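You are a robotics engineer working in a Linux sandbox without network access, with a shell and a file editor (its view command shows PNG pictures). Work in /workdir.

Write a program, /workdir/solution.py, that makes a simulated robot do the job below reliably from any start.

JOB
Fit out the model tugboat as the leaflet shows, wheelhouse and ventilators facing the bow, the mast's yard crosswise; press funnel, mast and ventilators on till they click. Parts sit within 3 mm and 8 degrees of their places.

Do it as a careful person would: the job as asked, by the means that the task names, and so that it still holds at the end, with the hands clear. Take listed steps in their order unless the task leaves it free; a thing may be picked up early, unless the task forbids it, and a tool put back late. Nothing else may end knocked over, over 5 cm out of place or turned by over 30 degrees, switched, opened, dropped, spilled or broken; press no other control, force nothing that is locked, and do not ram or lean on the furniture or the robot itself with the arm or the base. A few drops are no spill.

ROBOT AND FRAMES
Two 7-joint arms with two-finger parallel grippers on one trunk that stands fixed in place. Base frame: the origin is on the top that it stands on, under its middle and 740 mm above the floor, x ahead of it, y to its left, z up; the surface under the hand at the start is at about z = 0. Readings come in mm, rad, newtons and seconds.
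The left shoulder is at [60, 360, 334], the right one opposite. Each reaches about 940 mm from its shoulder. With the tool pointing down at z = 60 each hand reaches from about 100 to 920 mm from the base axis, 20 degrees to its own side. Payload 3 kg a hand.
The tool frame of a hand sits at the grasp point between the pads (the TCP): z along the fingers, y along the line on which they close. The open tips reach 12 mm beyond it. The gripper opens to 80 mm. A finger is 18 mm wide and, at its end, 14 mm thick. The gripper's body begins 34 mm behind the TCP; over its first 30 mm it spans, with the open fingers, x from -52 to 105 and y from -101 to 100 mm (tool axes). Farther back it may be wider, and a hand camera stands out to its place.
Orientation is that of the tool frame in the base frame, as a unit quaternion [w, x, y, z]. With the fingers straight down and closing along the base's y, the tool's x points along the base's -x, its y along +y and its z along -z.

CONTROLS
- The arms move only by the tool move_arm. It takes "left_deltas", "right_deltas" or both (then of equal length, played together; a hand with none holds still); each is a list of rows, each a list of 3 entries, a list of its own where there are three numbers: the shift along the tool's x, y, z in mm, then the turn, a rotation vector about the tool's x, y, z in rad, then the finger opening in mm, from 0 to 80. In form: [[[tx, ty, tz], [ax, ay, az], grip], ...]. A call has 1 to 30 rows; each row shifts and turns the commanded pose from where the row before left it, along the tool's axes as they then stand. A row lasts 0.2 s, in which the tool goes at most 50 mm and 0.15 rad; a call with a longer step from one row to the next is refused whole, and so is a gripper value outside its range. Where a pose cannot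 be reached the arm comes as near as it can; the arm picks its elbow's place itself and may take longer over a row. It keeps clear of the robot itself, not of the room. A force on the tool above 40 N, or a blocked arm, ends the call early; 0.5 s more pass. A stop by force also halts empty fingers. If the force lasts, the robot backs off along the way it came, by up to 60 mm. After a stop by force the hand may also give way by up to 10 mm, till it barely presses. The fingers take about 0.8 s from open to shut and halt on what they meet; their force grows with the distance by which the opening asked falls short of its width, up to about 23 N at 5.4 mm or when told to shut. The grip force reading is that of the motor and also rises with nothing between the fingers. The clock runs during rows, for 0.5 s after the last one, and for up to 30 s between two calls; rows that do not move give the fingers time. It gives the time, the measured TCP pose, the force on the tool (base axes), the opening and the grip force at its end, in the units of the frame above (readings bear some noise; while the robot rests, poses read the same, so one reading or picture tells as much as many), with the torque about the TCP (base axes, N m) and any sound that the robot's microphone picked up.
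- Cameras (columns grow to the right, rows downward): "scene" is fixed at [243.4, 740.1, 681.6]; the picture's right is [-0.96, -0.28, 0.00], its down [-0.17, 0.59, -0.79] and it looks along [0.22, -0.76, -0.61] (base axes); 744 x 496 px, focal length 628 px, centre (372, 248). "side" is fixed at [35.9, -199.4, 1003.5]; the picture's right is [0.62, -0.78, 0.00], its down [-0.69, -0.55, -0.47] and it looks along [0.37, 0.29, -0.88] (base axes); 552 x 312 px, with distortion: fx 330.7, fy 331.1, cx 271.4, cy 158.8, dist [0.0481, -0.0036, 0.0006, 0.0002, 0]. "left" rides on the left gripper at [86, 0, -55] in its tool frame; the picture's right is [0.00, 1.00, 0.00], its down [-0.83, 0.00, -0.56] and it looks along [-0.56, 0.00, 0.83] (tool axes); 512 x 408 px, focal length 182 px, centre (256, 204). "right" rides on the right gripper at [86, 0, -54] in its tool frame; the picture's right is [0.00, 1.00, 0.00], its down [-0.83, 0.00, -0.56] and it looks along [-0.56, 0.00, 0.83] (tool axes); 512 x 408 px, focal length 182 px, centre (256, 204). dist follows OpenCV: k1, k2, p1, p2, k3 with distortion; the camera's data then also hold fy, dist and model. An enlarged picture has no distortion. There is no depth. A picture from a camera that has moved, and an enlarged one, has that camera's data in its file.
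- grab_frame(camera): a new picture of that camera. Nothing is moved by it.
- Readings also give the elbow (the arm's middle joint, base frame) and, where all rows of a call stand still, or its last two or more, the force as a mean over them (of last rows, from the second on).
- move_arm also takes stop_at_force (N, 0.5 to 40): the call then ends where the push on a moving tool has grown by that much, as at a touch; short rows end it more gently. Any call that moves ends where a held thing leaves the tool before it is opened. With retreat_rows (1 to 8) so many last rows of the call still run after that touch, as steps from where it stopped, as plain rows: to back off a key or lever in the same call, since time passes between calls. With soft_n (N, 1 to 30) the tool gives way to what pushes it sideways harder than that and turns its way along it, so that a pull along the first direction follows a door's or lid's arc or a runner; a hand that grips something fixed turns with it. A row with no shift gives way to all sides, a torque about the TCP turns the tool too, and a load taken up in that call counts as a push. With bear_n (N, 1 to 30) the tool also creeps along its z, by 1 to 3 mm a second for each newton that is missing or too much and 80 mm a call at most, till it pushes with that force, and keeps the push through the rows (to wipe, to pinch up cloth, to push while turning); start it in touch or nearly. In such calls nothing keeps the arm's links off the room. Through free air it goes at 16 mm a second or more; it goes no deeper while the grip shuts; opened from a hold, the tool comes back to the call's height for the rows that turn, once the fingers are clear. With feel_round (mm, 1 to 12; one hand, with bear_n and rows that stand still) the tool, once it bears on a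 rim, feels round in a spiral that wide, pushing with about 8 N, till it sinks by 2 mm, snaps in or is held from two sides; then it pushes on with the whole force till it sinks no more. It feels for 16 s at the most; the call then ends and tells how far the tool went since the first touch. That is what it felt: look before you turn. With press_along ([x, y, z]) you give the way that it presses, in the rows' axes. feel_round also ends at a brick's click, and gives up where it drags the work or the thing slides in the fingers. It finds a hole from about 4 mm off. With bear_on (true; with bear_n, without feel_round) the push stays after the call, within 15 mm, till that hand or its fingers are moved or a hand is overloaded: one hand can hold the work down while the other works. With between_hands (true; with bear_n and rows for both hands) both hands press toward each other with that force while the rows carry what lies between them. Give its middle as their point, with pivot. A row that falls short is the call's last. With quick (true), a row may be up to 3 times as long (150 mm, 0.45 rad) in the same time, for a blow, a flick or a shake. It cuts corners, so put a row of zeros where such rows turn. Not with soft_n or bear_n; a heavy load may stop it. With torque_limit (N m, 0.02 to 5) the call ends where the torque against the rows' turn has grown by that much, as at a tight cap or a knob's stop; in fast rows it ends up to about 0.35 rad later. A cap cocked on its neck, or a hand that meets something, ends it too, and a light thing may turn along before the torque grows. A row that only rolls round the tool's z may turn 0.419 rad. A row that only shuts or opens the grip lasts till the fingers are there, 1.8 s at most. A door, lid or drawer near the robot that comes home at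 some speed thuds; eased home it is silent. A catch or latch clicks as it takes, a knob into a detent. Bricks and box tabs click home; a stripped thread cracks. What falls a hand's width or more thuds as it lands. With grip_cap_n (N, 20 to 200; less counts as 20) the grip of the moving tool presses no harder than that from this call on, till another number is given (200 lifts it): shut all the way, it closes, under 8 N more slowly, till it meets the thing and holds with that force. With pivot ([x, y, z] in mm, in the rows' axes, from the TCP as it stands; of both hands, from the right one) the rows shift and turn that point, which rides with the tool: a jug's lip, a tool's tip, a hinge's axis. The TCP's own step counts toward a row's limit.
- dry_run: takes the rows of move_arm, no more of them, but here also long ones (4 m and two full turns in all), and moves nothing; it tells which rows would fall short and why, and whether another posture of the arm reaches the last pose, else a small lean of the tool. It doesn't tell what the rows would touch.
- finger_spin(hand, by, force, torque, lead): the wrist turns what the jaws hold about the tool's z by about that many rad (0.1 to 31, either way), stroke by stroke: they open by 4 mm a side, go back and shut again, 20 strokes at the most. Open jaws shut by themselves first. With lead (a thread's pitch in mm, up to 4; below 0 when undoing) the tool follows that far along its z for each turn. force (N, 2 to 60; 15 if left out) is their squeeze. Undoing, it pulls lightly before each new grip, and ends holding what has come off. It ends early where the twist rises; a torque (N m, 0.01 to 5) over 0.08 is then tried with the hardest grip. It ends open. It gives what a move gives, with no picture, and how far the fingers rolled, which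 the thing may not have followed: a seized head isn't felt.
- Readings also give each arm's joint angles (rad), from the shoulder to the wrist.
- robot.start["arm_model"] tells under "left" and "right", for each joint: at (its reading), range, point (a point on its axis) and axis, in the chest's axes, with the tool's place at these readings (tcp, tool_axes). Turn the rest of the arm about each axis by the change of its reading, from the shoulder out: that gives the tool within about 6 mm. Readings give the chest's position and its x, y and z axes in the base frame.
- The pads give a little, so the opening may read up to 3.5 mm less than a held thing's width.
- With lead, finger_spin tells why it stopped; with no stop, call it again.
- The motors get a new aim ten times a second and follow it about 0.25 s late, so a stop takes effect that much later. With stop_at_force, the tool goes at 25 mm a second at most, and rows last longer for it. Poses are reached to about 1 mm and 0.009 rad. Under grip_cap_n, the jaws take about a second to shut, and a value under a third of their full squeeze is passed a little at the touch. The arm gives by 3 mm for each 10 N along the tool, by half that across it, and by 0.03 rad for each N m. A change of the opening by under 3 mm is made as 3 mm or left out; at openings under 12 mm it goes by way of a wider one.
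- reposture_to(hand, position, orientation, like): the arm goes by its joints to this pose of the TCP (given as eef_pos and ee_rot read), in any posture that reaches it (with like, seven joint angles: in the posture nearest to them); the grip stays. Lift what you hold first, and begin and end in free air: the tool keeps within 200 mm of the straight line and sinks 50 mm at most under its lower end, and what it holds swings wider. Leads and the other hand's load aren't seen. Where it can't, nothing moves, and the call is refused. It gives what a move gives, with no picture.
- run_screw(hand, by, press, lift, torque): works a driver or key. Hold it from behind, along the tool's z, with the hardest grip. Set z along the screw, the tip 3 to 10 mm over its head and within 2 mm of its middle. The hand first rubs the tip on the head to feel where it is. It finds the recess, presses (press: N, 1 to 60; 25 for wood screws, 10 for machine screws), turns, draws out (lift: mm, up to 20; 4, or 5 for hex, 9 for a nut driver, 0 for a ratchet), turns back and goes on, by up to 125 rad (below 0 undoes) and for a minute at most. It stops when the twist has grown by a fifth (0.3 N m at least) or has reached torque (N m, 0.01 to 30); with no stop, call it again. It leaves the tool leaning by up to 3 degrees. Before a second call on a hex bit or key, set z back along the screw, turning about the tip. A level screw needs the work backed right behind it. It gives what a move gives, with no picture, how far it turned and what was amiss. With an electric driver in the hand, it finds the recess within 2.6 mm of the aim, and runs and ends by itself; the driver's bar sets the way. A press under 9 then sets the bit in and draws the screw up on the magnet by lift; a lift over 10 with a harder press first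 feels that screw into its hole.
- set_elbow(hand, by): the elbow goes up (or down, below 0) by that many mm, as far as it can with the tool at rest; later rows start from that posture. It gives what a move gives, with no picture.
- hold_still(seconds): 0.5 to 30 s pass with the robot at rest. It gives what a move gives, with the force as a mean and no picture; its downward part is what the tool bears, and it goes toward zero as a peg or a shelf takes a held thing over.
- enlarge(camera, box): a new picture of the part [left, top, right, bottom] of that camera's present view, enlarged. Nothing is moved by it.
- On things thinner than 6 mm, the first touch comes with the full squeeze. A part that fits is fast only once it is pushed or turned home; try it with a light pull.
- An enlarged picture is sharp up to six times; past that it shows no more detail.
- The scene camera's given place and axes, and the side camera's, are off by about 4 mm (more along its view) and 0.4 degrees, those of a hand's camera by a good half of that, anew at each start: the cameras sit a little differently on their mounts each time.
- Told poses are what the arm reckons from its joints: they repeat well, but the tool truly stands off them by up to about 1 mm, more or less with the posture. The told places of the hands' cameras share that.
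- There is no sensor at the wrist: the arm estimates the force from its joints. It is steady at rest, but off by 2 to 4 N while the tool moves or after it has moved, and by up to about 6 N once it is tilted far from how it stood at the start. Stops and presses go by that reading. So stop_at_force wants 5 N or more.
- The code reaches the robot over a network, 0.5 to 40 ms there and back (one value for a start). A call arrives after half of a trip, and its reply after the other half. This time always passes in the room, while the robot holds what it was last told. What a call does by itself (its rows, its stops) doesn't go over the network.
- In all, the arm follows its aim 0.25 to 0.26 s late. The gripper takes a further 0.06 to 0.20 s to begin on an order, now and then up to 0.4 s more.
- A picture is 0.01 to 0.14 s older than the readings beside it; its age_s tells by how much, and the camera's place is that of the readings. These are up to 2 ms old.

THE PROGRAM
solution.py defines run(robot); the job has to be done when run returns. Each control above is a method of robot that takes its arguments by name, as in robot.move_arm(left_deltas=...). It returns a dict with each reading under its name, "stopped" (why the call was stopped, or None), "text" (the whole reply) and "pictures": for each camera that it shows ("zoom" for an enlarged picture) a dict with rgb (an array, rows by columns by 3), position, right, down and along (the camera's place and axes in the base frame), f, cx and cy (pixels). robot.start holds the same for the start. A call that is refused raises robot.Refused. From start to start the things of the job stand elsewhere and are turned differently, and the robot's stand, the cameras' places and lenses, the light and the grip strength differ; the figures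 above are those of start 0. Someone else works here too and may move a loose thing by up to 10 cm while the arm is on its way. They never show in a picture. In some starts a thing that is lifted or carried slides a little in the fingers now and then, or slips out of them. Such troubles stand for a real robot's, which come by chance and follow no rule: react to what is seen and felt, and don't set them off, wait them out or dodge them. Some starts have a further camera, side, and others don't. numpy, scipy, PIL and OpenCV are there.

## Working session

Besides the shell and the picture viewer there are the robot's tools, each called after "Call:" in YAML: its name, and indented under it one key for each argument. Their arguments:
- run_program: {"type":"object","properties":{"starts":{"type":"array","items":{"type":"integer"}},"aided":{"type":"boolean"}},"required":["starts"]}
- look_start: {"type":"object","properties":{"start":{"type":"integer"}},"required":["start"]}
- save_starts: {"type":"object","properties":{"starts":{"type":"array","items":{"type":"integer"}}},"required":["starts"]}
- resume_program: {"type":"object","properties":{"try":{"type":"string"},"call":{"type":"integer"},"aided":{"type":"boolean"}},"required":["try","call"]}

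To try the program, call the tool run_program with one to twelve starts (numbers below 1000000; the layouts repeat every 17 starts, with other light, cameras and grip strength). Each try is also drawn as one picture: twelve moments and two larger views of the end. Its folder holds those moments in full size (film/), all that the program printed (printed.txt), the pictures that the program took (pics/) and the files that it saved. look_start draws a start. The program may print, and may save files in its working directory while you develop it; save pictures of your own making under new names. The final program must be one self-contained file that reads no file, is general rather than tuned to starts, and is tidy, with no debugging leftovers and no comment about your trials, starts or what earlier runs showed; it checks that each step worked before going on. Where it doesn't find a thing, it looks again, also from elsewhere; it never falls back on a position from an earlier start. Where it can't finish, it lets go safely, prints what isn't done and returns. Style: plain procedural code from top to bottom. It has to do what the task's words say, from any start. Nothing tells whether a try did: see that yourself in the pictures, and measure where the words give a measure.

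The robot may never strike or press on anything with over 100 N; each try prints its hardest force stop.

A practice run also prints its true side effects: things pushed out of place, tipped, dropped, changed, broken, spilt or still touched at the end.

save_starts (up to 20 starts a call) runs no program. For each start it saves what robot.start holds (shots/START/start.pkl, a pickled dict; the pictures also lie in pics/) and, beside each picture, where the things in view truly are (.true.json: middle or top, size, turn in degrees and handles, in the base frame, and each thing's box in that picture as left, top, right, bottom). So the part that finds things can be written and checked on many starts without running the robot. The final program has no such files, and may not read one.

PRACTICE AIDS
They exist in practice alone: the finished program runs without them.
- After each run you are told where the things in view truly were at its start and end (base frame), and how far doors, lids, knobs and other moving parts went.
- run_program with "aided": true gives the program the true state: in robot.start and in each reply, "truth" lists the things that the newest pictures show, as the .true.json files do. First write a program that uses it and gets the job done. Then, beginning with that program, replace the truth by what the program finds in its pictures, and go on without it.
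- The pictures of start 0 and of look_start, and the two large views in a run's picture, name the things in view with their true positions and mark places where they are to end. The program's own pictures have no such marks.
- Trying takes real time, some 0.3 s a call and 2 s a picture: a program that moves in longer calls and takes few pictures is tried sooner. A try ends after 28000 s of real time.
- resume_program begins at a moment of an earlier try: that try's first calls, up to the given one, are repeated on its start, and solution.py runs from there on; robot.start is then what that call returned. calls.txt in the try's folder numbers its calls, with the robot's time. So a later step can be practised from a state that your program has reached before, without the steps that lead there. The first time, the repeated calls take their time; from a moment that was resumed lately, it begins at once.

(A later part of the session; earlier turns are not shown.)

Call:
run_program:
  starts: [0,1,6,7,8,9]
  aided: true

```text
start 0: the program ran to its end; ended at 641 s after 505 calls; force stops 0; side effects: none; picture: runs/021_start0/film.png
truly, at the start (base frame, mm): deckhouse middle [242.0, 92.0, 27.0], turned 15.0 degrees; wheelhouse middle [288.0, -250.0, 34.0], turned 122.0 degrees; towing winch middle [446.0, -273.0, 24.0], turned 34.0 degrees; lifeboat middle [253.0, -137.0, 23.0], turned -148.0 degrees; funnel middle [406.0, 280.0, 20.0], turned 168.0 degrees; cowl ventilator middle [370.0, 265.0, 16.0], turned 126.0 degrees; cowl ventilator middle [256.0, 22.0, 16.0], turned 22.0 degrees; mast middle [237.0, -52.0, 14.0], turned -133.0 degrees; tugboat leaflet middle [614.0, 0.0, 133.0], turned -89.0 degrees; tugboat hull middle [410.0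, -9.0, 47.0], turned -90.0 degrees; green project board middle [355.0, -9.0, 9.0], turned -90.0 degrees
truly, at the end (base frame, mm): deckhouse middle [410.0, 1.0, 93.0], turned -90.0 degrees; wheelhouse middle [410.0, 44.0, 126.0], turned -90.0 degrees; towing winch middle [410.0, -89.0, 90.0], turned 91.0 degrees; lifeboat middle [410.0, -131.0, 89.0], turned -90.0 degrees; funnel middle [410.0, -7.0, 135.0], turned 167.0 degrees; cowl ventilator middle [396.0, -48.0, 120.0], turned -90.0 degrees; cowl ventilator middle [426.0, -48.0, 120.0], turned -91.0 degrees; mast middle [410.0, 97.0, 135.0], turned 90.0 degrees
The tugboat is fitted out.

start 1: the program ran to its end; ended at 1508 s after 999 calls; force stops 0; side effects: none; picture: runs/021_start1/film.png
truly, at the start (base frame, mm): deckhouse middle [307.0, 91.0, 27.0], turned -91.0 degrees; wheelhouse middle [198.0, 46.0, 30.0], turned 132.0 degrees; towing winch middle [508.0, -227.0, 20.0], turned 76.0 degrees; lifeboat middle [258.0, -167.0, 23.0], turned 30.0 degrees; funnel middle [334.0, 312.0, 23.0], turned -35.0 degrees; cowl ventilator middle [302.0, 215.0, 16.0], turned -140.0 degrees; cowl ventilator middle [437.0, 305.0, 16.0], turned -165.0 degrees; mast middle [395.0, -195.0, 14.0], turned 30.0 degrees; tugboat leaflet middle [619.0, 54.0, 133.0], turned -87.0 degrees; tugboat hull middle [410.0, 41.0, 47.0], turned -90.0 degrees; green project board middle [355.0, 41.0, 9.0], turned -90.0 degrees
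truly, at the end (base frame, mm): deckhouse middle [410.0, 51.0, 93.0], turned -90.0 degrees; wheelhouse middle [410.0, 94.0, 126.0], turned -89.0 degrees; towing winch middle [411.0, -39.0, 90.0], turned 90.0 degrees; lifeboat middle [411.0, -81.0, 89.0], turned -90.0 degrees; funnel middle [410.0, 43.0, 135.0], turned -63.0 degrees; cowl ventilator middle [446.0, 30.0, 82.0], turned 91.0 degrees; cowl ventilator middle [396.0, 2.0, 120.0], turned -90.0 degrees; mast middle [410.0, 147.0, 135.0], turned 89.0 degrees
vent 2: it has left the fingers
vent 2: it has left the fingers
vent 2: no arm gets there
vent 2: no arm gets there
vent 2: no arm gets there
vent 2: no arm gets there
vent 2: no arm gets there
vent 2: no arm gets there
vent 2: no arm gets there
vent 2: no arm gets there
Not done: vent 2 is not in its place

start 6: the program ran to its end; ended at 3497 s after 2357 calls; force stops 2, the hardest at 42 N; side effects: none; picture: runs/021_start6/film.png
truly, at the start (base frame, mm): deckhouse middle [247.0, 72.0, 27.0], turned -179.0 degrees; wheelhouse middle [312.0, -71.0, 34.0], turned 83.0 degrees; towing winch middle [243.0, -233.0, 24.0], turned 111.0 degrees; lifeboat middle [197.0, -171.0, 10.0], turned 172.0 degrees; funnel middle [314.0, 173.0, 23.0], turned -52.0 degrees; cowl ventilator middle [517.0, 293.0, 7.0], turned -113.0 degrees; cowl ventilator middle [279.0, 276.0, 12.0], turned 90.0 degrees; mast middle [474.0, -268.0, 13.0], turned -97.0 degrees; tugboat leaflet middle [624.0, 6.0, 133.0], turned -91.0 degrees; tugboat hull middle [410.0, -9.0, 47.0], turned -90.0 degrees; green project board middle [355.0, -9.0, 9.0], turned -90.0 degrees
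truly, at the end (base frame, mm): deckhouse middle [422.0, 4.0, 98.0], turned -86.0 degrees; wheelhouse middle [427.0, 48.0, 130.0], turned -88.0 degrees; towing winch middle [410.0, -91.0, 90.0], turned 92.0 degrees; lifeboat middle [412.0, -133.0, 89.0], turned -88.0 degrees; funnel middle [432.0, -3.0, 139.0], turned 109.0 degrees; cowl ventilator middle [446.0, -43.0, 121.0], turned -89.0 degrees; cowl ventilator middle [388.0, -109.0, 82.0], turned 63.0 degrees; mast middle [402.0, 95.0, 135.0], turned 92.0 degrees
wheelhouse: it does not go on
wheelhouse: it is no longer there
vent 1: the fingers met something
vent 2: it is no longer there
vent 2: no arm gets there
vent 2: no arm gets there
vent 2: it has left the fingers
vent 2: the boat is not where it was seen
vent 2: the boat is not where it was seen
vent 2: the boat is not where it was seen
vent 2: the boat is not where it was seen
vent 2: the boat is not where it was seen
vent 2: the boat is not where it was seen
lifeboat: the arm does not get there
lifeboat: the arm does not get there
lifeboat: the arm does not get there
lifeboat: the arm does not get there
lifeboat: it has left the fingers
lifeboat: it has slid too far in the fingers
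wheelhouse: the boat is not where it was seen
wheelhouse: the boat is not where it was seen
wheelhouse: the boat is not where it was seen
wheelhouse: the boat is not where it was seen
wheelhouse: the boat is not where it was seen
wheelhouse: the boat is not where it was seen
wheelhouse: the boat is not where it was seen
wheelhouse: the boat is not where it was seen
wheelhouse: the boat is not where it was seen
wheelhouse: the boat is not where it was seen
wheelhouse: the boat is not where it was seen
wheelhouse: the boat is not where it was seen
Not done: wheelhouse is not in its place; vent 2 is not in its place

start 7: the program ran to its end; ended at 1228 s after 867 calls; force stops 0; side effects: none; picture: runs/021_start7/film.png
truly, at the start (base frame, mm): deckhouse middle [205.0, -16.0, 25.0], turned 164.0 degrees; wheelhouse middle [475.0, -397.0, 31.0], turned -55.0 degrees; towing winch middle [204.0, -228.0, 21.0], turned 131.0 degrees; lifeboat middle [369.0, -399.0, 18.0], turned 36.0 degrees; funnel middle [512.0, 241.0, 14.0], turned -107.0 degrees; cowl ventilator middle [264.0, 86.0, 16.0], turned -71.0 degrees; cowl ventilator middle [233.0, 122.0, 16.0], turned 172.0 degrees; mast middle [328.0, -280.0, 14.0], turned -51.0 degrees; tugboat leaflet middle [614.0, -97.0, 133.0], turned -89.0 degrees; tugboat hull middle [410.0, -109.0, 47.0], turned -90.0 degrees; green project board middle [355.0, -109.0, 9.0], turned -90.0 degrees
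truly, at the end (base frame, mm): deckhouse middle [410.0, -99.0, 93.0], turned -90.0 degrees; wheelhouse middle [410.0, -55.0, 126.0], turned -90.0 degrees; towing winch middle [411.0, -189.0, 90.0], turned -89.0 degrees; lifeboat middle [410.0, -231.0, 89.0], turned -90.0 degrees; funnel middle [410.0, -107.0, 135.0], turned -132.0 degrees; cowl ventilator middle [395.0, -147.0, 120.0], turned -89.0 degrees; cowl ventilator middle [425.0, -147.0, 120.0], turned -90.0 degrees; mast middle [410.0, -3.0, 135.0], turned 111.0 degrees
vent 2: it has left the fingers
winch: it has left the fingers
The tugboat is fitted out.

start 8: the program ran to its end; ended at 886 s after 656 calls; force stops 0; side effects: none; picture: runs/021_start8/film.png
truly, at the start (base frame, mm): deckhouse middle [179.0, -20.0, 27.0], turned -115.0 degrees; wheelhouse middle [197.0, -307.0, 34.0], turned 167.0 degrees; towing winch middle [247.0, -209.0, 24.0], turned -128.0 degrees; lifeboat middle [186.0, -191.0, 23.0], turned 173.0 degrees; funnel middle [322.0, 188.0, 23.0], turned -80.0 degrees; cowl ventilator middle [169.0, 153.0, 16.0], turned -125.0 degrees; cowl ventilator middle [221.0, 221.0, 13.0], turned 101.0 degrees; mast middle [394.0, -326.0, 14.0], turned -91.0 degrees; tugboat leaflet middle [569.0, -41.0, 133.0], turned -87.0 degrees; tugboat hull middle [360.0, -59.0, 47.0], turned -90.0 degrees
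truly, at the end (base frame, mm): deckhouse middle [360.0, -49.0, 93.0], turned -90.0 degrees; wheelhouse middle [360.0, -6.0, 126.0], turned -90.0 degrees; towing winch middle [360.0, -139.0, 90.0], turned 90.0 degrees; lifeboat middle [360.0, -181.0, 89.0], turned -90.0 degrees; funnel middle [360.0, -57.0, 135.0], turned 73.0 degrees; cowl ventilator middle [376.0, -97.0, 120.0], turned -90.0 degrees; cowl ventilator middle [346.0, -98.0, 120.0], turned -90.0 degrees; mast middle [360.0, 47.0, 135.0], turned 90.0 degrees
wheelhouse: it is no longer there
vent 1: the arm does not get there
vent 2: the arm does not get there
The tugboat is fitted out.

start 9: the program ran to its end; ended at 1035 s after 694 calls; force stops 0; side effects: none; picture: runs/021_start9/film.png
truly, at the start (base frame, mm): deckhouse middle [175.0, 59.0, 27.0], turned 141.0 degrees; wheelhouse middle [262.0, 171.0, 34.0], turned -50.0 degrees; towing winch middle [273.0, 36.0, 24.0], turned 20.0 degrees; lifeboat middle [181.0, -170.0, 23.0], turned 99.0 degrees; funnel middle [177.0, 256.0, 23.0], turned -76.0 degrees; cowl ventilator middle [277.0, -11.0, 16.0], turned 129.0 degrees; cowl ventilator middle [154.0, 203.0, 12.0], turned 180.0 degrees; mast middle [250.0, -195.0, 14.0], turned -70.0 degrees; tugboat leaflet middle [569.0, -37.0, 133.0], turned -93.0 degrees; tugboat hull middle [360.0, -9.0, 47.0], turned -90.0 degrees; green project board middle [305.0, -9.0, 9.0], turned -90.0 degrees
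truly, at the end (base frame, mm): deckhouse middle [360.0, 1.0, 93.0], turned -90.0 degrees; wheelhouse middle [360.0, 44.0, 126.0], turned -90.0 degrees; towing winch middle [360.0, -88.0, 90.0], turned 90.0 degrees; lifeboat middle [360.0, -130.0, 89.0], turned -90.0 degrees; funnel middle [360.0, -7.0, 135.0], turned 51.0 degrees; cowl ventilator middle [345.0, -47.0, 120.0], turned -90.0 degrees; cowl ventilator middle [375.0, -47.0, 120.0], turned -89.0 degrees; mast middle [359.0, 97.0, 135.0], turned 89.0 degrees
vent 1: it is no longer there
The tugboat is fitted out.
```

```bash
cd /workdir; ls; wc -l src/*.py
```

```text
__pycache__
build.sh
dev
pics
runs
shots
solution.py
src
start0
   69 src/00_head.py
   28 src/05_dev.py
   76 src/10_solid.py
  117 src/20_models.py
   66 src/25_room.py
  119 src/30_fit.py
  261 src/40_find.py
  116 src/50_arms.py
  148 src/55_move.py
  219 src/60_look.py
  209 src/70_plan.py
  230 src/80_handle.py
  103 src/90_run.py
 1761 total
```

```bash
cd /workdir; cat src/00_head.py src/05_dev.py src/10_solid.py src/20_models.py src/25_room.py
```

```text
"""Fits out the model tugboat in the order of its leaflet.

Lengths are in mm, angles in degrees unless they are joint angles. A pose is a 4x4 matrix.
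The frame of the hull and of every part has x toward the bow, y to port and z up, with the
origin in the middle of the deck or of the part's underside.
"""
from contextlib import suppress
from functools import lru_cache
from itertools import islice

import cv2
import numpy as np
from numpy.linalg import inv as inverse
from scipy.spatial import ConvexHull, cKDTree
from scipy.spatial.transform import Rotation


# ---------------------------------------------------------------- poses

X, Y, Z = np.eye(3)


def first_of(items):
    return items[0]


def unit(v):
    v = np.asarray(v, float)
    return v / np.maximum(np.linalg.norm(v, axis=-1, keepdims=True), 1e-9)


def frame(rot, place):
    pose = np.eye(4)
    pose[:3, :3], pose[:3, 3] = rot, place
    return pose


def shift(x, y, z):
    return frame(np.eye(3), (x, y, z))


def turn(axis, degrees):
    return frame(Rotation.from_rotvec(unit(axis) * np.radians(degrees)).as_matrix(), (0, 0, 0))


def carry(pose, points):
    return np.asarray(points, float) @ pose[:3, :3].T + pose[:3, 3]


def rotvec(rot):
    return Rotation.from_matrix(rot).as_rotvec()


def angle_between(a, b):
    return np.degrees(np.arccos(np.clip(unit(a) @ unit(b), -1, 1)))


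def swing(a, b):
    """The shortest turn that takes direction a to direction b."""
    axis = np.cross(unit(a), unit(b))
    return turn(axis if np.linalg.norm(axis) > 1e-6 else np.cross(a, (0.6, 0.8, 0)), angle_between(a, b))


def nudged(pose, step, about):
    """The pose shifted by step[:3] and turned by the rotation vector step[3:] about a point."""
    rot = Rotation.from_rotvec(step[3:]).as_matrix()
    return frame(rot, about - rot @ about + step[:3]) @ pose


import pickle, time  #DEV
np.set_printoptions(precision=2, suppress=True, linewidth=200)  #DEV
DEVLOG = dict(n=0, views=[], t0=time.time())  #DEV
def fmt(a):  #DEV
    if isinstance(a, np.ndarray) and a.shape == (4, 4): return "[%.1f %.1f %.1f|%.1f %.1f %.1f]" % (*a[:3, 3], *np.degrees(rotvec(a[:3, :3])))  #DEV
    return "%.2f" % a if isinstance(a, (float, np.floating)) else str(a)  #DEV
def note(*a):  #DEV
    with open("log.txt", "a") as f: f.write("%4.0f " % (time.time() - DEVLOG["t0"]) + " ".join(fmt(x) for x in a) + "\n")  #DEV
def sounds(): return " ".join(l for l in NOW.get("text", "").splitlines() if l.startswith("heard"))  #DEV
def keep(view, hand):  #DEV
    DEVLOG["n"] += 1; view["n"] = DEVLOG["n"]  #DEV
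    d = {k: view[k] for k in ("to_camera", "eye", "f", "centre", "tool", "size")}  #DEV
    d.update(jpg=cv2.imencode(".png", view["image"].round().astype(np.uint8))[1], hand=hand, gap=NOW[hand + "_finger_gap"], green=ARMS[hand].get("green"), places=dict(PLACES), load=dict(LOAD))  #DEV
    pickle.dump(d, open("v%03d.pkl" % view["n"], "wb"))  #DEV
def show(tag, views, items, others=()):  #DEV
    ims = []  #DEV
    for view in views:  #DEV
        im = np.ascontiguousarray(np.clip(255 * (view["image"][:, :, ::-1] / 255. * 1.15) ** 0.8, 0, 255).astype(np.uint8))  #DEV
        for shape, pose in items:  #DEV
            if pose is None: continue  #DEV
            for u, v in project(view, carry(pose, shape["edge"][visible_edges(shape, pose, view, list(others))]))[0]:  #DEV
                cv2.circle(im, (int(u * 16), int(v * 16)), 14, (255, 0, 255), -1, cv2.LINE_AA, 4)  #DEV
        ims.append(im)  #DEV
    cv2.imwrite("s%03d_%s.jpg" % (views[-1]["n"], tag.replace(" ", "")), np.hstack(ims))  #DEV
def calllog(arguments):  #DEV
    hand = arguments.get("hand") or ("left" if "left_deltas" in arguments else "right")  #DEV
    extra = {k: v for k, v in arguments.items() if not k.endswith("deltas") and k not in ("press_along", "like", "orientation", "position", "hand")}  #DEV
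    note("!" if NOW["stopped"] or sounds() else "~", "rep" if "like" in arguments else "mov", hand[0], "t%.1f" % NOW["time"], tool_pose(hand), "F", np.array(NOW[hand + "_wrist_force"]), "g", NOW[hand + "_finger_gap"], extra or "", (NOW["stopped"] or "").replace("stopped in ", "")[:95], sounds())  #DEV
# ---------------------------------------------------------------- solids made of convex pieces

def box(paint, xs, ys, zs, bevel=0):
    corners = np.array([(x, y, z) for x in xs for y in ys for z in zs], float)
    inward = bevel * np.sign(corners.mean(0) - corners)
    return paint, np.concatenate([corners + inward * (1 - axis) for axis in np.eye(3)]) if bevel else corners


def lathe(paint, profile, pose=np.eye(4), sides=20):
    """A piece that is round about z; the profile lists (z, radius)."""
    around = np.arange(sides) * 2 * np.pi / sides
    return paint, carry(pose, [(r * np.cos(a), r * np.sin(a), z) for z, r in profile for a in around])


def peg(paint, place, radius, height=8):
    return lathe(paint, [(0, radius), (height - 1.8, radius), (height, radius - 1.2)], shift(*place), 16)


def solid(pieces):
    """The bounding planes of all pieces in one array, and where each piece begins in it."""
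    planes = [np.unique(ConvexHull(points).equations.round(4), axis=0) for _, points in pieces]
    corners = np.concatenate([points for _, points in pieces])
    middle = (corners.min(0) + corners.max(0)) / 2
    return dict(planes=np.concatenate(planes), first=np.cumsum([0] + [len(p) for p in planes[:-1]]),
                corners=corners, middle=middle, radius=np.linalg.norm(corners - middle, axis=1).max())


def distances(body, points):
    """How far each point lies outside each piece; below 0 inside."""
    return np.maximum.reduceat(points @ body["planes"][:, :3].T + body["planes"][:, 3], body["first"], axis=1)


def hidden(body, eye, points, margin):
    """Whether the body, grown by the margin, stands between the eye and each point."""
    normals, rays = body["planes"][:, :3], points - eye
    slope = rays @ normals.T
    cut = (margin - normals @ eye - body["planes"][:, 3]) / np.where(np.abs(slope) < 1e-9, 1e-9, slope)
    enter = np.maximum.reduceat(np.where(slope < 0, cut, 0), body["first"], axis=1)
    leave = np.minimum.reduceat(np.where(slope < 0, 9, cut), body["first"], axis=1)
    return ((enter < leave) & (enter < 1 - 0.4 / np.linalg.norm(rays, axis=1, keepdims=True))).any(1)


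def edge_points(a, b, spacing):
    count = max(1, round(np.linalg.norm(b - a) / spacing))
    return a + np.outer((np.arange(count) + 0.5) / count, b - a), np.linalg.norm(b - a) / count


def model(pieces, spacing):
    """A solid with points along its edges and over its skin, for matching it to pictures."""
    body, edges, skin = solid(pieces), [], []
    dice = np.random.default_rng(0)
    for index, (paint, points) in enumerate(pieces):
        hull = ConvexHull(points)
        normals = hull.equations[:, :3]
        for face, corners in enumerate(hull.simplices):
            for k, other in enumerate(hull.neighbors[face]):
                if other > face and normals[face] @ normals[other] < 0.9995:
                    a, b = points[np.delete(corners, k)]
                    spots, length = edge_points(a, b, spacing)
                    edges += [(*p, *unit(b - a), *normals[face], *normals[other], length, index) for p in spots]
            a, b, c = points[corners]
            count = int(np.linalg.norm(np.cross(b - a, c - a)) / 2 / spacing ** 2 + dice.random())
            skin += [(*(w @ (a, b, c)), *normals[face], PAINTS.index(paint)) for w in dice.dirichlet((1, 1, 1), count)]
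    edges, skin = dice.permutation(edges), dice.permutation(skin)
    edges = edges[distances(body, edges[:, :3]).min(1) > -0.04]
    skin = skin[distances(body, skin[:, :3] + 0.05 * skin[:, 3:6]).min(1) > 0]
    paint = skin[:, 6].astype(int)
    skin = skin[np.argsort(dice.random(len(skin)) * np.bincount(paint)[paint] ** 0.5)]  # rare paints come early
    same_paint = np.array([[a == b and i != j for j, (b, _) in enumerate(pieces)] for i, (a, _) in enumerate(pieces)])
    joint = ((distances(body, edges[:, :3]) < 0.04) & same_paint[edges[:, 13].astype(int)]).any(1)
    crease = ((edges[:, 6:9] * edges[:, 9:12]).sum(1) < 0.6) & ~joint
    return dict(body, edge=edges[:, :3], along=edges[:, 3:6], side_a=edges[:, 6:9], side_b=edges[:, 9:12],
                length=edges[:, 12], crease=crease, joint=joint, skin=skin[:, :3], normal=skin[:, 3:6],
                paint=skin[:, 6].astype(int), dots=np.r_[edges[:60 + len(edges) // 5, :3], skin[:len(skin) // 8, :3]])


# ---------------------------------------------------------------- the kit and the gripper

# Each paint as log(red/green), log(blue/green) and log(brightness), taken against the green board.
TINTS = dict(white=(0.36, 0.09, 0.68), cream=(0.38, 0.02, 0.65), slate=(0.25, 0.125, 0.4), steel=(0.38, 0.1, 0.45),
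             glass=(0.1, 0.13, -0.8), black=(0.35, 0.13, -0.6), yellow=(0.58, -0.56, 0.3), brass=(0.58, -0.75, 0),
             red=(1.35, -0.03, -0.3), orange=(0.97, -0.7, -0.1), brown=(0.67, -0.28, -0.5), rope=(0.485, -0.21, 0.15),
             green=(-0.03, -0.13, -0.5), deck=(0.59, -0.27, 0.23), board=(0, 0, 0))
PAINTS = list(TINTS)
ALONG_X, ALONG_Y = turn(Y, 90), turn(X, -90)
SIDES = (1, -1)
DECK_HEIGHT, BOARD_HEIGHT = 76, 9


def outline(stations):
    """A closed boat-shaped outline from (place along, half breadth) pairs."""
    half = np.array(stations, float)
    return np.r_[half, half[-2:0:-1] * (1, -1)]


def layer(points, scale, z):
    return np.c_[points * scale, np.full(len(points), z)]


def board_pieces():
    dowels = [lathe("deck", [(0, 3.5), (9, 3.5)], shift(x, y, BOARD_HEIGHT), 6) for x, y in ((85, 227), (85, -225), (15, 229))]
    return [box("board", (-140, 140), (-275, 275), (0, BOARD_HEIGHT))] + dowels


def leaflet_pieces(margin=0, depth=2):
    """The leaning card, with the origin in the middle of its foot."""
    side = ((-margin, 0), (depth, 0), (144 - margin, 265 + margin), (144 + depth, 265 + margin))
    return [("white", np.array([(x, s * (210 + margin), z) for x, z in side for s in SIDES], float))]


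def hull_pieces():
    rim = outline([(-161, 0), (-157, 13.95), (-145.1, 26.5), (-125.9, 36.5), (-100.5, 43.35), (-69.9, 47.05),
                   (-35.8, 48.4), (0, 48.5), (35.8, 47.55), (69.9, 43), (100.4, 34.35), (125.8, 23),
                   (145.3, 11.3), (161.1, 0)])
    pieces = [("deck", np.r_[layer(rim, 1, 0), layer(rim, 0.962, -16)])]
    for k in range(len(rim)):
        span = rim[[k - 1, k]]
        pieces.append(("deck", np.concatenate([layer(span, s, z) for s in (1, (0.974, 0.945)) for z in (0, 8)])))
    pieces += [peg("steel", (x, 9 * s, 0), 2.5) for x in (-122, -80) for s in SIDES]
    return pieces + [peg("steel", (-38, 0, 0), 4.5), peg("steel", (58, 0, 0), 3), peg("steel", (106, 0, 0), 3, 9)]


def deckhouse_pieces():
    pieces = [box("white", (-65, 65), (-26, 26), (0, 25.9), 1.5), box("slate", (-62.5, 62.5), (-23.5, 23.5), (25, 26)),
              box("brown", (3, 15), (-26.2, 26.2), (2, 22)), peg("white", (-8, 0, 26), 5, 9)]
    pieces += [peg("white", (x, y * s, 26), 2.5) for x, y in ((43, 10), (-49, 15)) for s in SIDES]
    return pieces + [lathe("glass", [(-26.3, 3.7), (26.3, 3.7)], shift(x, 0, 16) @ ALONG_Y, 12)
                     for x in (-50, -32, -14, 32, 50)]


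def wheelhouse_pieces():
    pieces = [box("brown", (-16.9, 16.9), (-19.9, 19.9), (0, 36)), box("white", (-18.5, 18.5), (-21.5, 21.5), (36, 38.5)),
              lathe("brass", [(5.7, 2), (7.7, 4), (13.7, 4)], shift(0, 0, 45) @ ALONG_X, 12)]
    pieces += [box("glass", (x, x + 10), (-20.2, 20.2), (20, 32)) for x in (-9, 4)]
    return pieces + [box("glass", (16, 17.2), (y - 4.8, y + 4.8), (20, 32)) for y in (-11.5, 0, 11.5)]


def winch_pieces():
    return [box("green", (-10.9, 10.9), (-16.9, 16.9), (0, 10.6)),
            lathe("rope", [(-12.9, 7.9), (12.9, 7.9)], shift(0, 0, 20.6) @ ALONG_Y),
            *[box("green", (-8.9, 8.9), (13.1 * s, 17 * s), (9.6, 29.7), 1.2) for s in SIDES]]


def lifeboat_pieces():
    plan = outline([(-30, 0), (-27.7, 5.9), (-21.2, 10), (-11.5, 11.8), (0, 12), (11.5, 11.1), (21.2, 7.3),
                    (27.7, 2.45), (30.1, 0)])[:, ::-1]
    return [box("brown", (-7.9, 7.9), (-16, 16), (0, 10.6)),
            ("orange", np.r_[layer(plan, (0.33, 0.73), 9.8), layer(plan, (0.7, 0.9), 13.7), layer(plan, 1, 24)]),
            ("cream", np.r_[layer(plan, 1, 24), layer(plan, (0.6, 0.87), 27)])]


def funnel_pieces():
    bands = (("yellow", 0, 55, 14), ("red", 44, 52, 14.1), ("black", 55, 68, 14.05), ("black", -0.1, 1, 5.3))
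    return [lathe(paint, [(low, radius), (high, radius)], sides=32) for paint, low, high, radius in bands]


def vent_pieces():
    head = shift(0, 0, 29) @ ALONG_X
    return [lathe("white", [(0, 6.55), (9.7, 6.55), (11.6, 6.05)]), lathe("white", [(11.6, 6.05), (26, 6.05)]),
            lathe("white", [(-6.7, 2.1), (-4.2, 6), (1.9, 8.65), (8, 9.05)], head),
            lathe("red", [(7, 7.5), (8.1, 7.5)], head), lathe("black", [(-0.1, 2.8), (1, 2.8)])]


def mast_pieces():
    return [lathe("brown", [(0, 7.5), (10.3, 7.5), (14, 6.25)]), lathe("brown", [(14, 6.25), (34, 6.2), (38, 3.55)]),
            lathe("brown", [(38, 3.55), (104, 2.5)]), lathe("white", [(104, 3), (120, 2.5)]),
            lathe("brown", [(-24, 1.5), (24, 1.5)], shift(0, 0, 96) @ ALONG_Y, 12), lathe("black", [(-0.1, 3.3), (1, 3.3)])]


def finger_pieces(gap):
    side = [(s * x, z) for s in SIDES for x, z in ((8.6, -5), (8.6, 9.9), (6.4, 12))]
    finger = [("black", [(x, y, z) for x, z in side for y in (0, 9.3)]),
              ("white", [(x, y, z) for x, z in side for y in (9.3, 14.2)]),
              ("steel", [(s * x, y, z) for s in SIDES
                         for x, y, z in ((8.6, 8, -5), (8.6, 14.2, -5), (10.4, 17.2, -22), (10.4, 25.4, -22))])]
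    return [(paint, (np.array(points) + (0, gap / 2, 0)) * (1, s, 1)) for s in SIDES for paint, points in finger]


def hand_pieces(gap):
    """Fingers, palm, the box and the camera on it, and the wrist, in the tool frame."""
    stalk = [(x, y, z + dz) for x, z in ((20, -112), (90, -68)) for y in (-6, 6) for dz in (-8, 8)]
    return finger_pieces(gap) + [box("steel", (-10.5, 10.5), (s * (gap / 2 + 11), s * (gap / 2 + 25.4)), (-36, -22))
                                 for s in SIDES] + [
        box("white", (-19, 19), (-102, 102), (-125, -34)), box("black", (-52, -19), (-18, 18), (-80, -45)),
        box("black", (82, 106), (-14, 14), (-78, -52)), ("black", np.array(stalk, float)),
        lathe("white", [(-290, 52), (-135, 58), (-100, 42)], sides=8)]


SHAPES = dict(hull=model(hull_pieces(), 3), deckhouse=model(deckhouse_pieces(), 2), wheelhouse=model(wheelhouse_pieces(), 1.5),
              winch=model(winch_pieces(), 1.2), lifeboat=model(lifeboat_pieces(), 1.2), funnel=model(funnel_pieces(), 1.5),
              vent=model(vent_pieces(), 1), mast=model(mast_pieces(), 1.2))


# ---------------------------------------------------------------- the room

BOARD_HALF = np.array([140, 275])
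GROUND = solid([box("", (-900, 900), (-900, 900), (-100, 0))] + board_pieces())
PLACES = {}  # poses of the board, the leaflet, the hull and the parts, as last seen
FITTED = []  # the parts that sit on the boat
CLICKED = set()  # the parts that have been heard to click home


def kind_of(name):
    return name.split()[0]


def things(*without):
    """The hull and the parts whose places are known, as (shape, pose) pairs."""
    return [(SHAPES[kind_of(name)], pose) for name, pose in PLACES.items() if name not in ("board", "leaflet", *without)]


def move_boat(name, pose):
    """Notes a new pose of one piece of the boat, and with it of all the others."""
    change = pose @ inverse(PLACES[name])
    PLACES.update({piece: change @ PLACES[piece] for piece in ["hull"] + FITTED})


def columns(radius):
    """The columns on which the arms stand."""
    return [lathe("", [(0, radius), (150, radius), (400, 80)], shift(60, 360 * s, 0), 16) for s in SIDES]


def room(more=()):
    """What has to be kept clear of besides the parts. Till the hull is found, only a middle height is trusted."""
    pole = [(x + dx, y, z) for x, z in ((0, 100), (-190, 700)) for dx in (-32, 32) for y in (-32, 32)]
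    pieces = [lathe("", [(0, 56), (60, 56)], sides=8), box("", (-130, 70), (-34, 34), (50, 108)), ("", np.array(pole, float)),
              box("", (-900, 1200), (-1200, 1200), (-500, 0)), box("", (-900, -350), (-1200, 1200), (0, 1200)), *more]
    pieces += columns(82)
    if "hull" not in PLACES:
        return solid(pieces + [box("", (0, 1200), (-1200, 1200), (0, 268)), box("", (398, 1200), (-1200, 1200), (695, 1200)),
                               box("", (-900, 1200), (-1200, -570), (0, 1200))])
    walls = [box("", (380, 900), (-900, 900), (0, 1200)), box("", (-900, 900), (-900, -630), (0, 1200))]
    shelf = box("", (143, 900), (-900, 900), (695, 1200))
    pieces += [(paint, carry(PLACES["board"], points)) for paint, points in [*walls, shelf, *board_pieces()]]
    leaflets = [PLACES["leaflet"]] if "leaflet" in PLACES else [PLACES["board"] @ shift(165, 70 * s, 0) for s in SIDES]
    pieces += [("", carry(pose, leaflet_pieces(12, 200)[0][1])) for pose in leaflets]
    return solid(pieces + [("", carry(PLACES["hull"], box("", (-120, 120), (-38, 38), (-DECK_HEIGHT, -16))[1]))])


def scene(*without):
    """The room, and dots all over the things in it."""
    return room(), np.concatenate([np.zeros((1, 3))] + [carry(pose, shape["dots"]) for shape, pose in things(*without)])


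def clearance(body, pose, surroundings, enough=30):
    """How far a body in a pose stays off its surroundings, up to what is enough."""
    walls, dots = surroundings
    points = carry(pose, body["dots"])
    gap = min(enough, distances(walls, np.r_[points, carry(pose, body["corners"])]).min())
    dots = dots[((dots > points.min(0) - gap - 10) & (dots < points.max(0) + gap + 10)).all(1)]
    return min(gap, distances(body, carry(inverse(pose), dots)).min()) if gap > 0 and len(dots) else gap


@lru_cache(None)
def hand_body(gap, sweep=0):
    """The hand with that opening, drawn out backward by sweep to cover its way in or out."""
    return model([(paint, np.unique(np.r_[points, points - sweep * Z], axis=0)) for paint, points in hand_pieces(gap)], 7)
```

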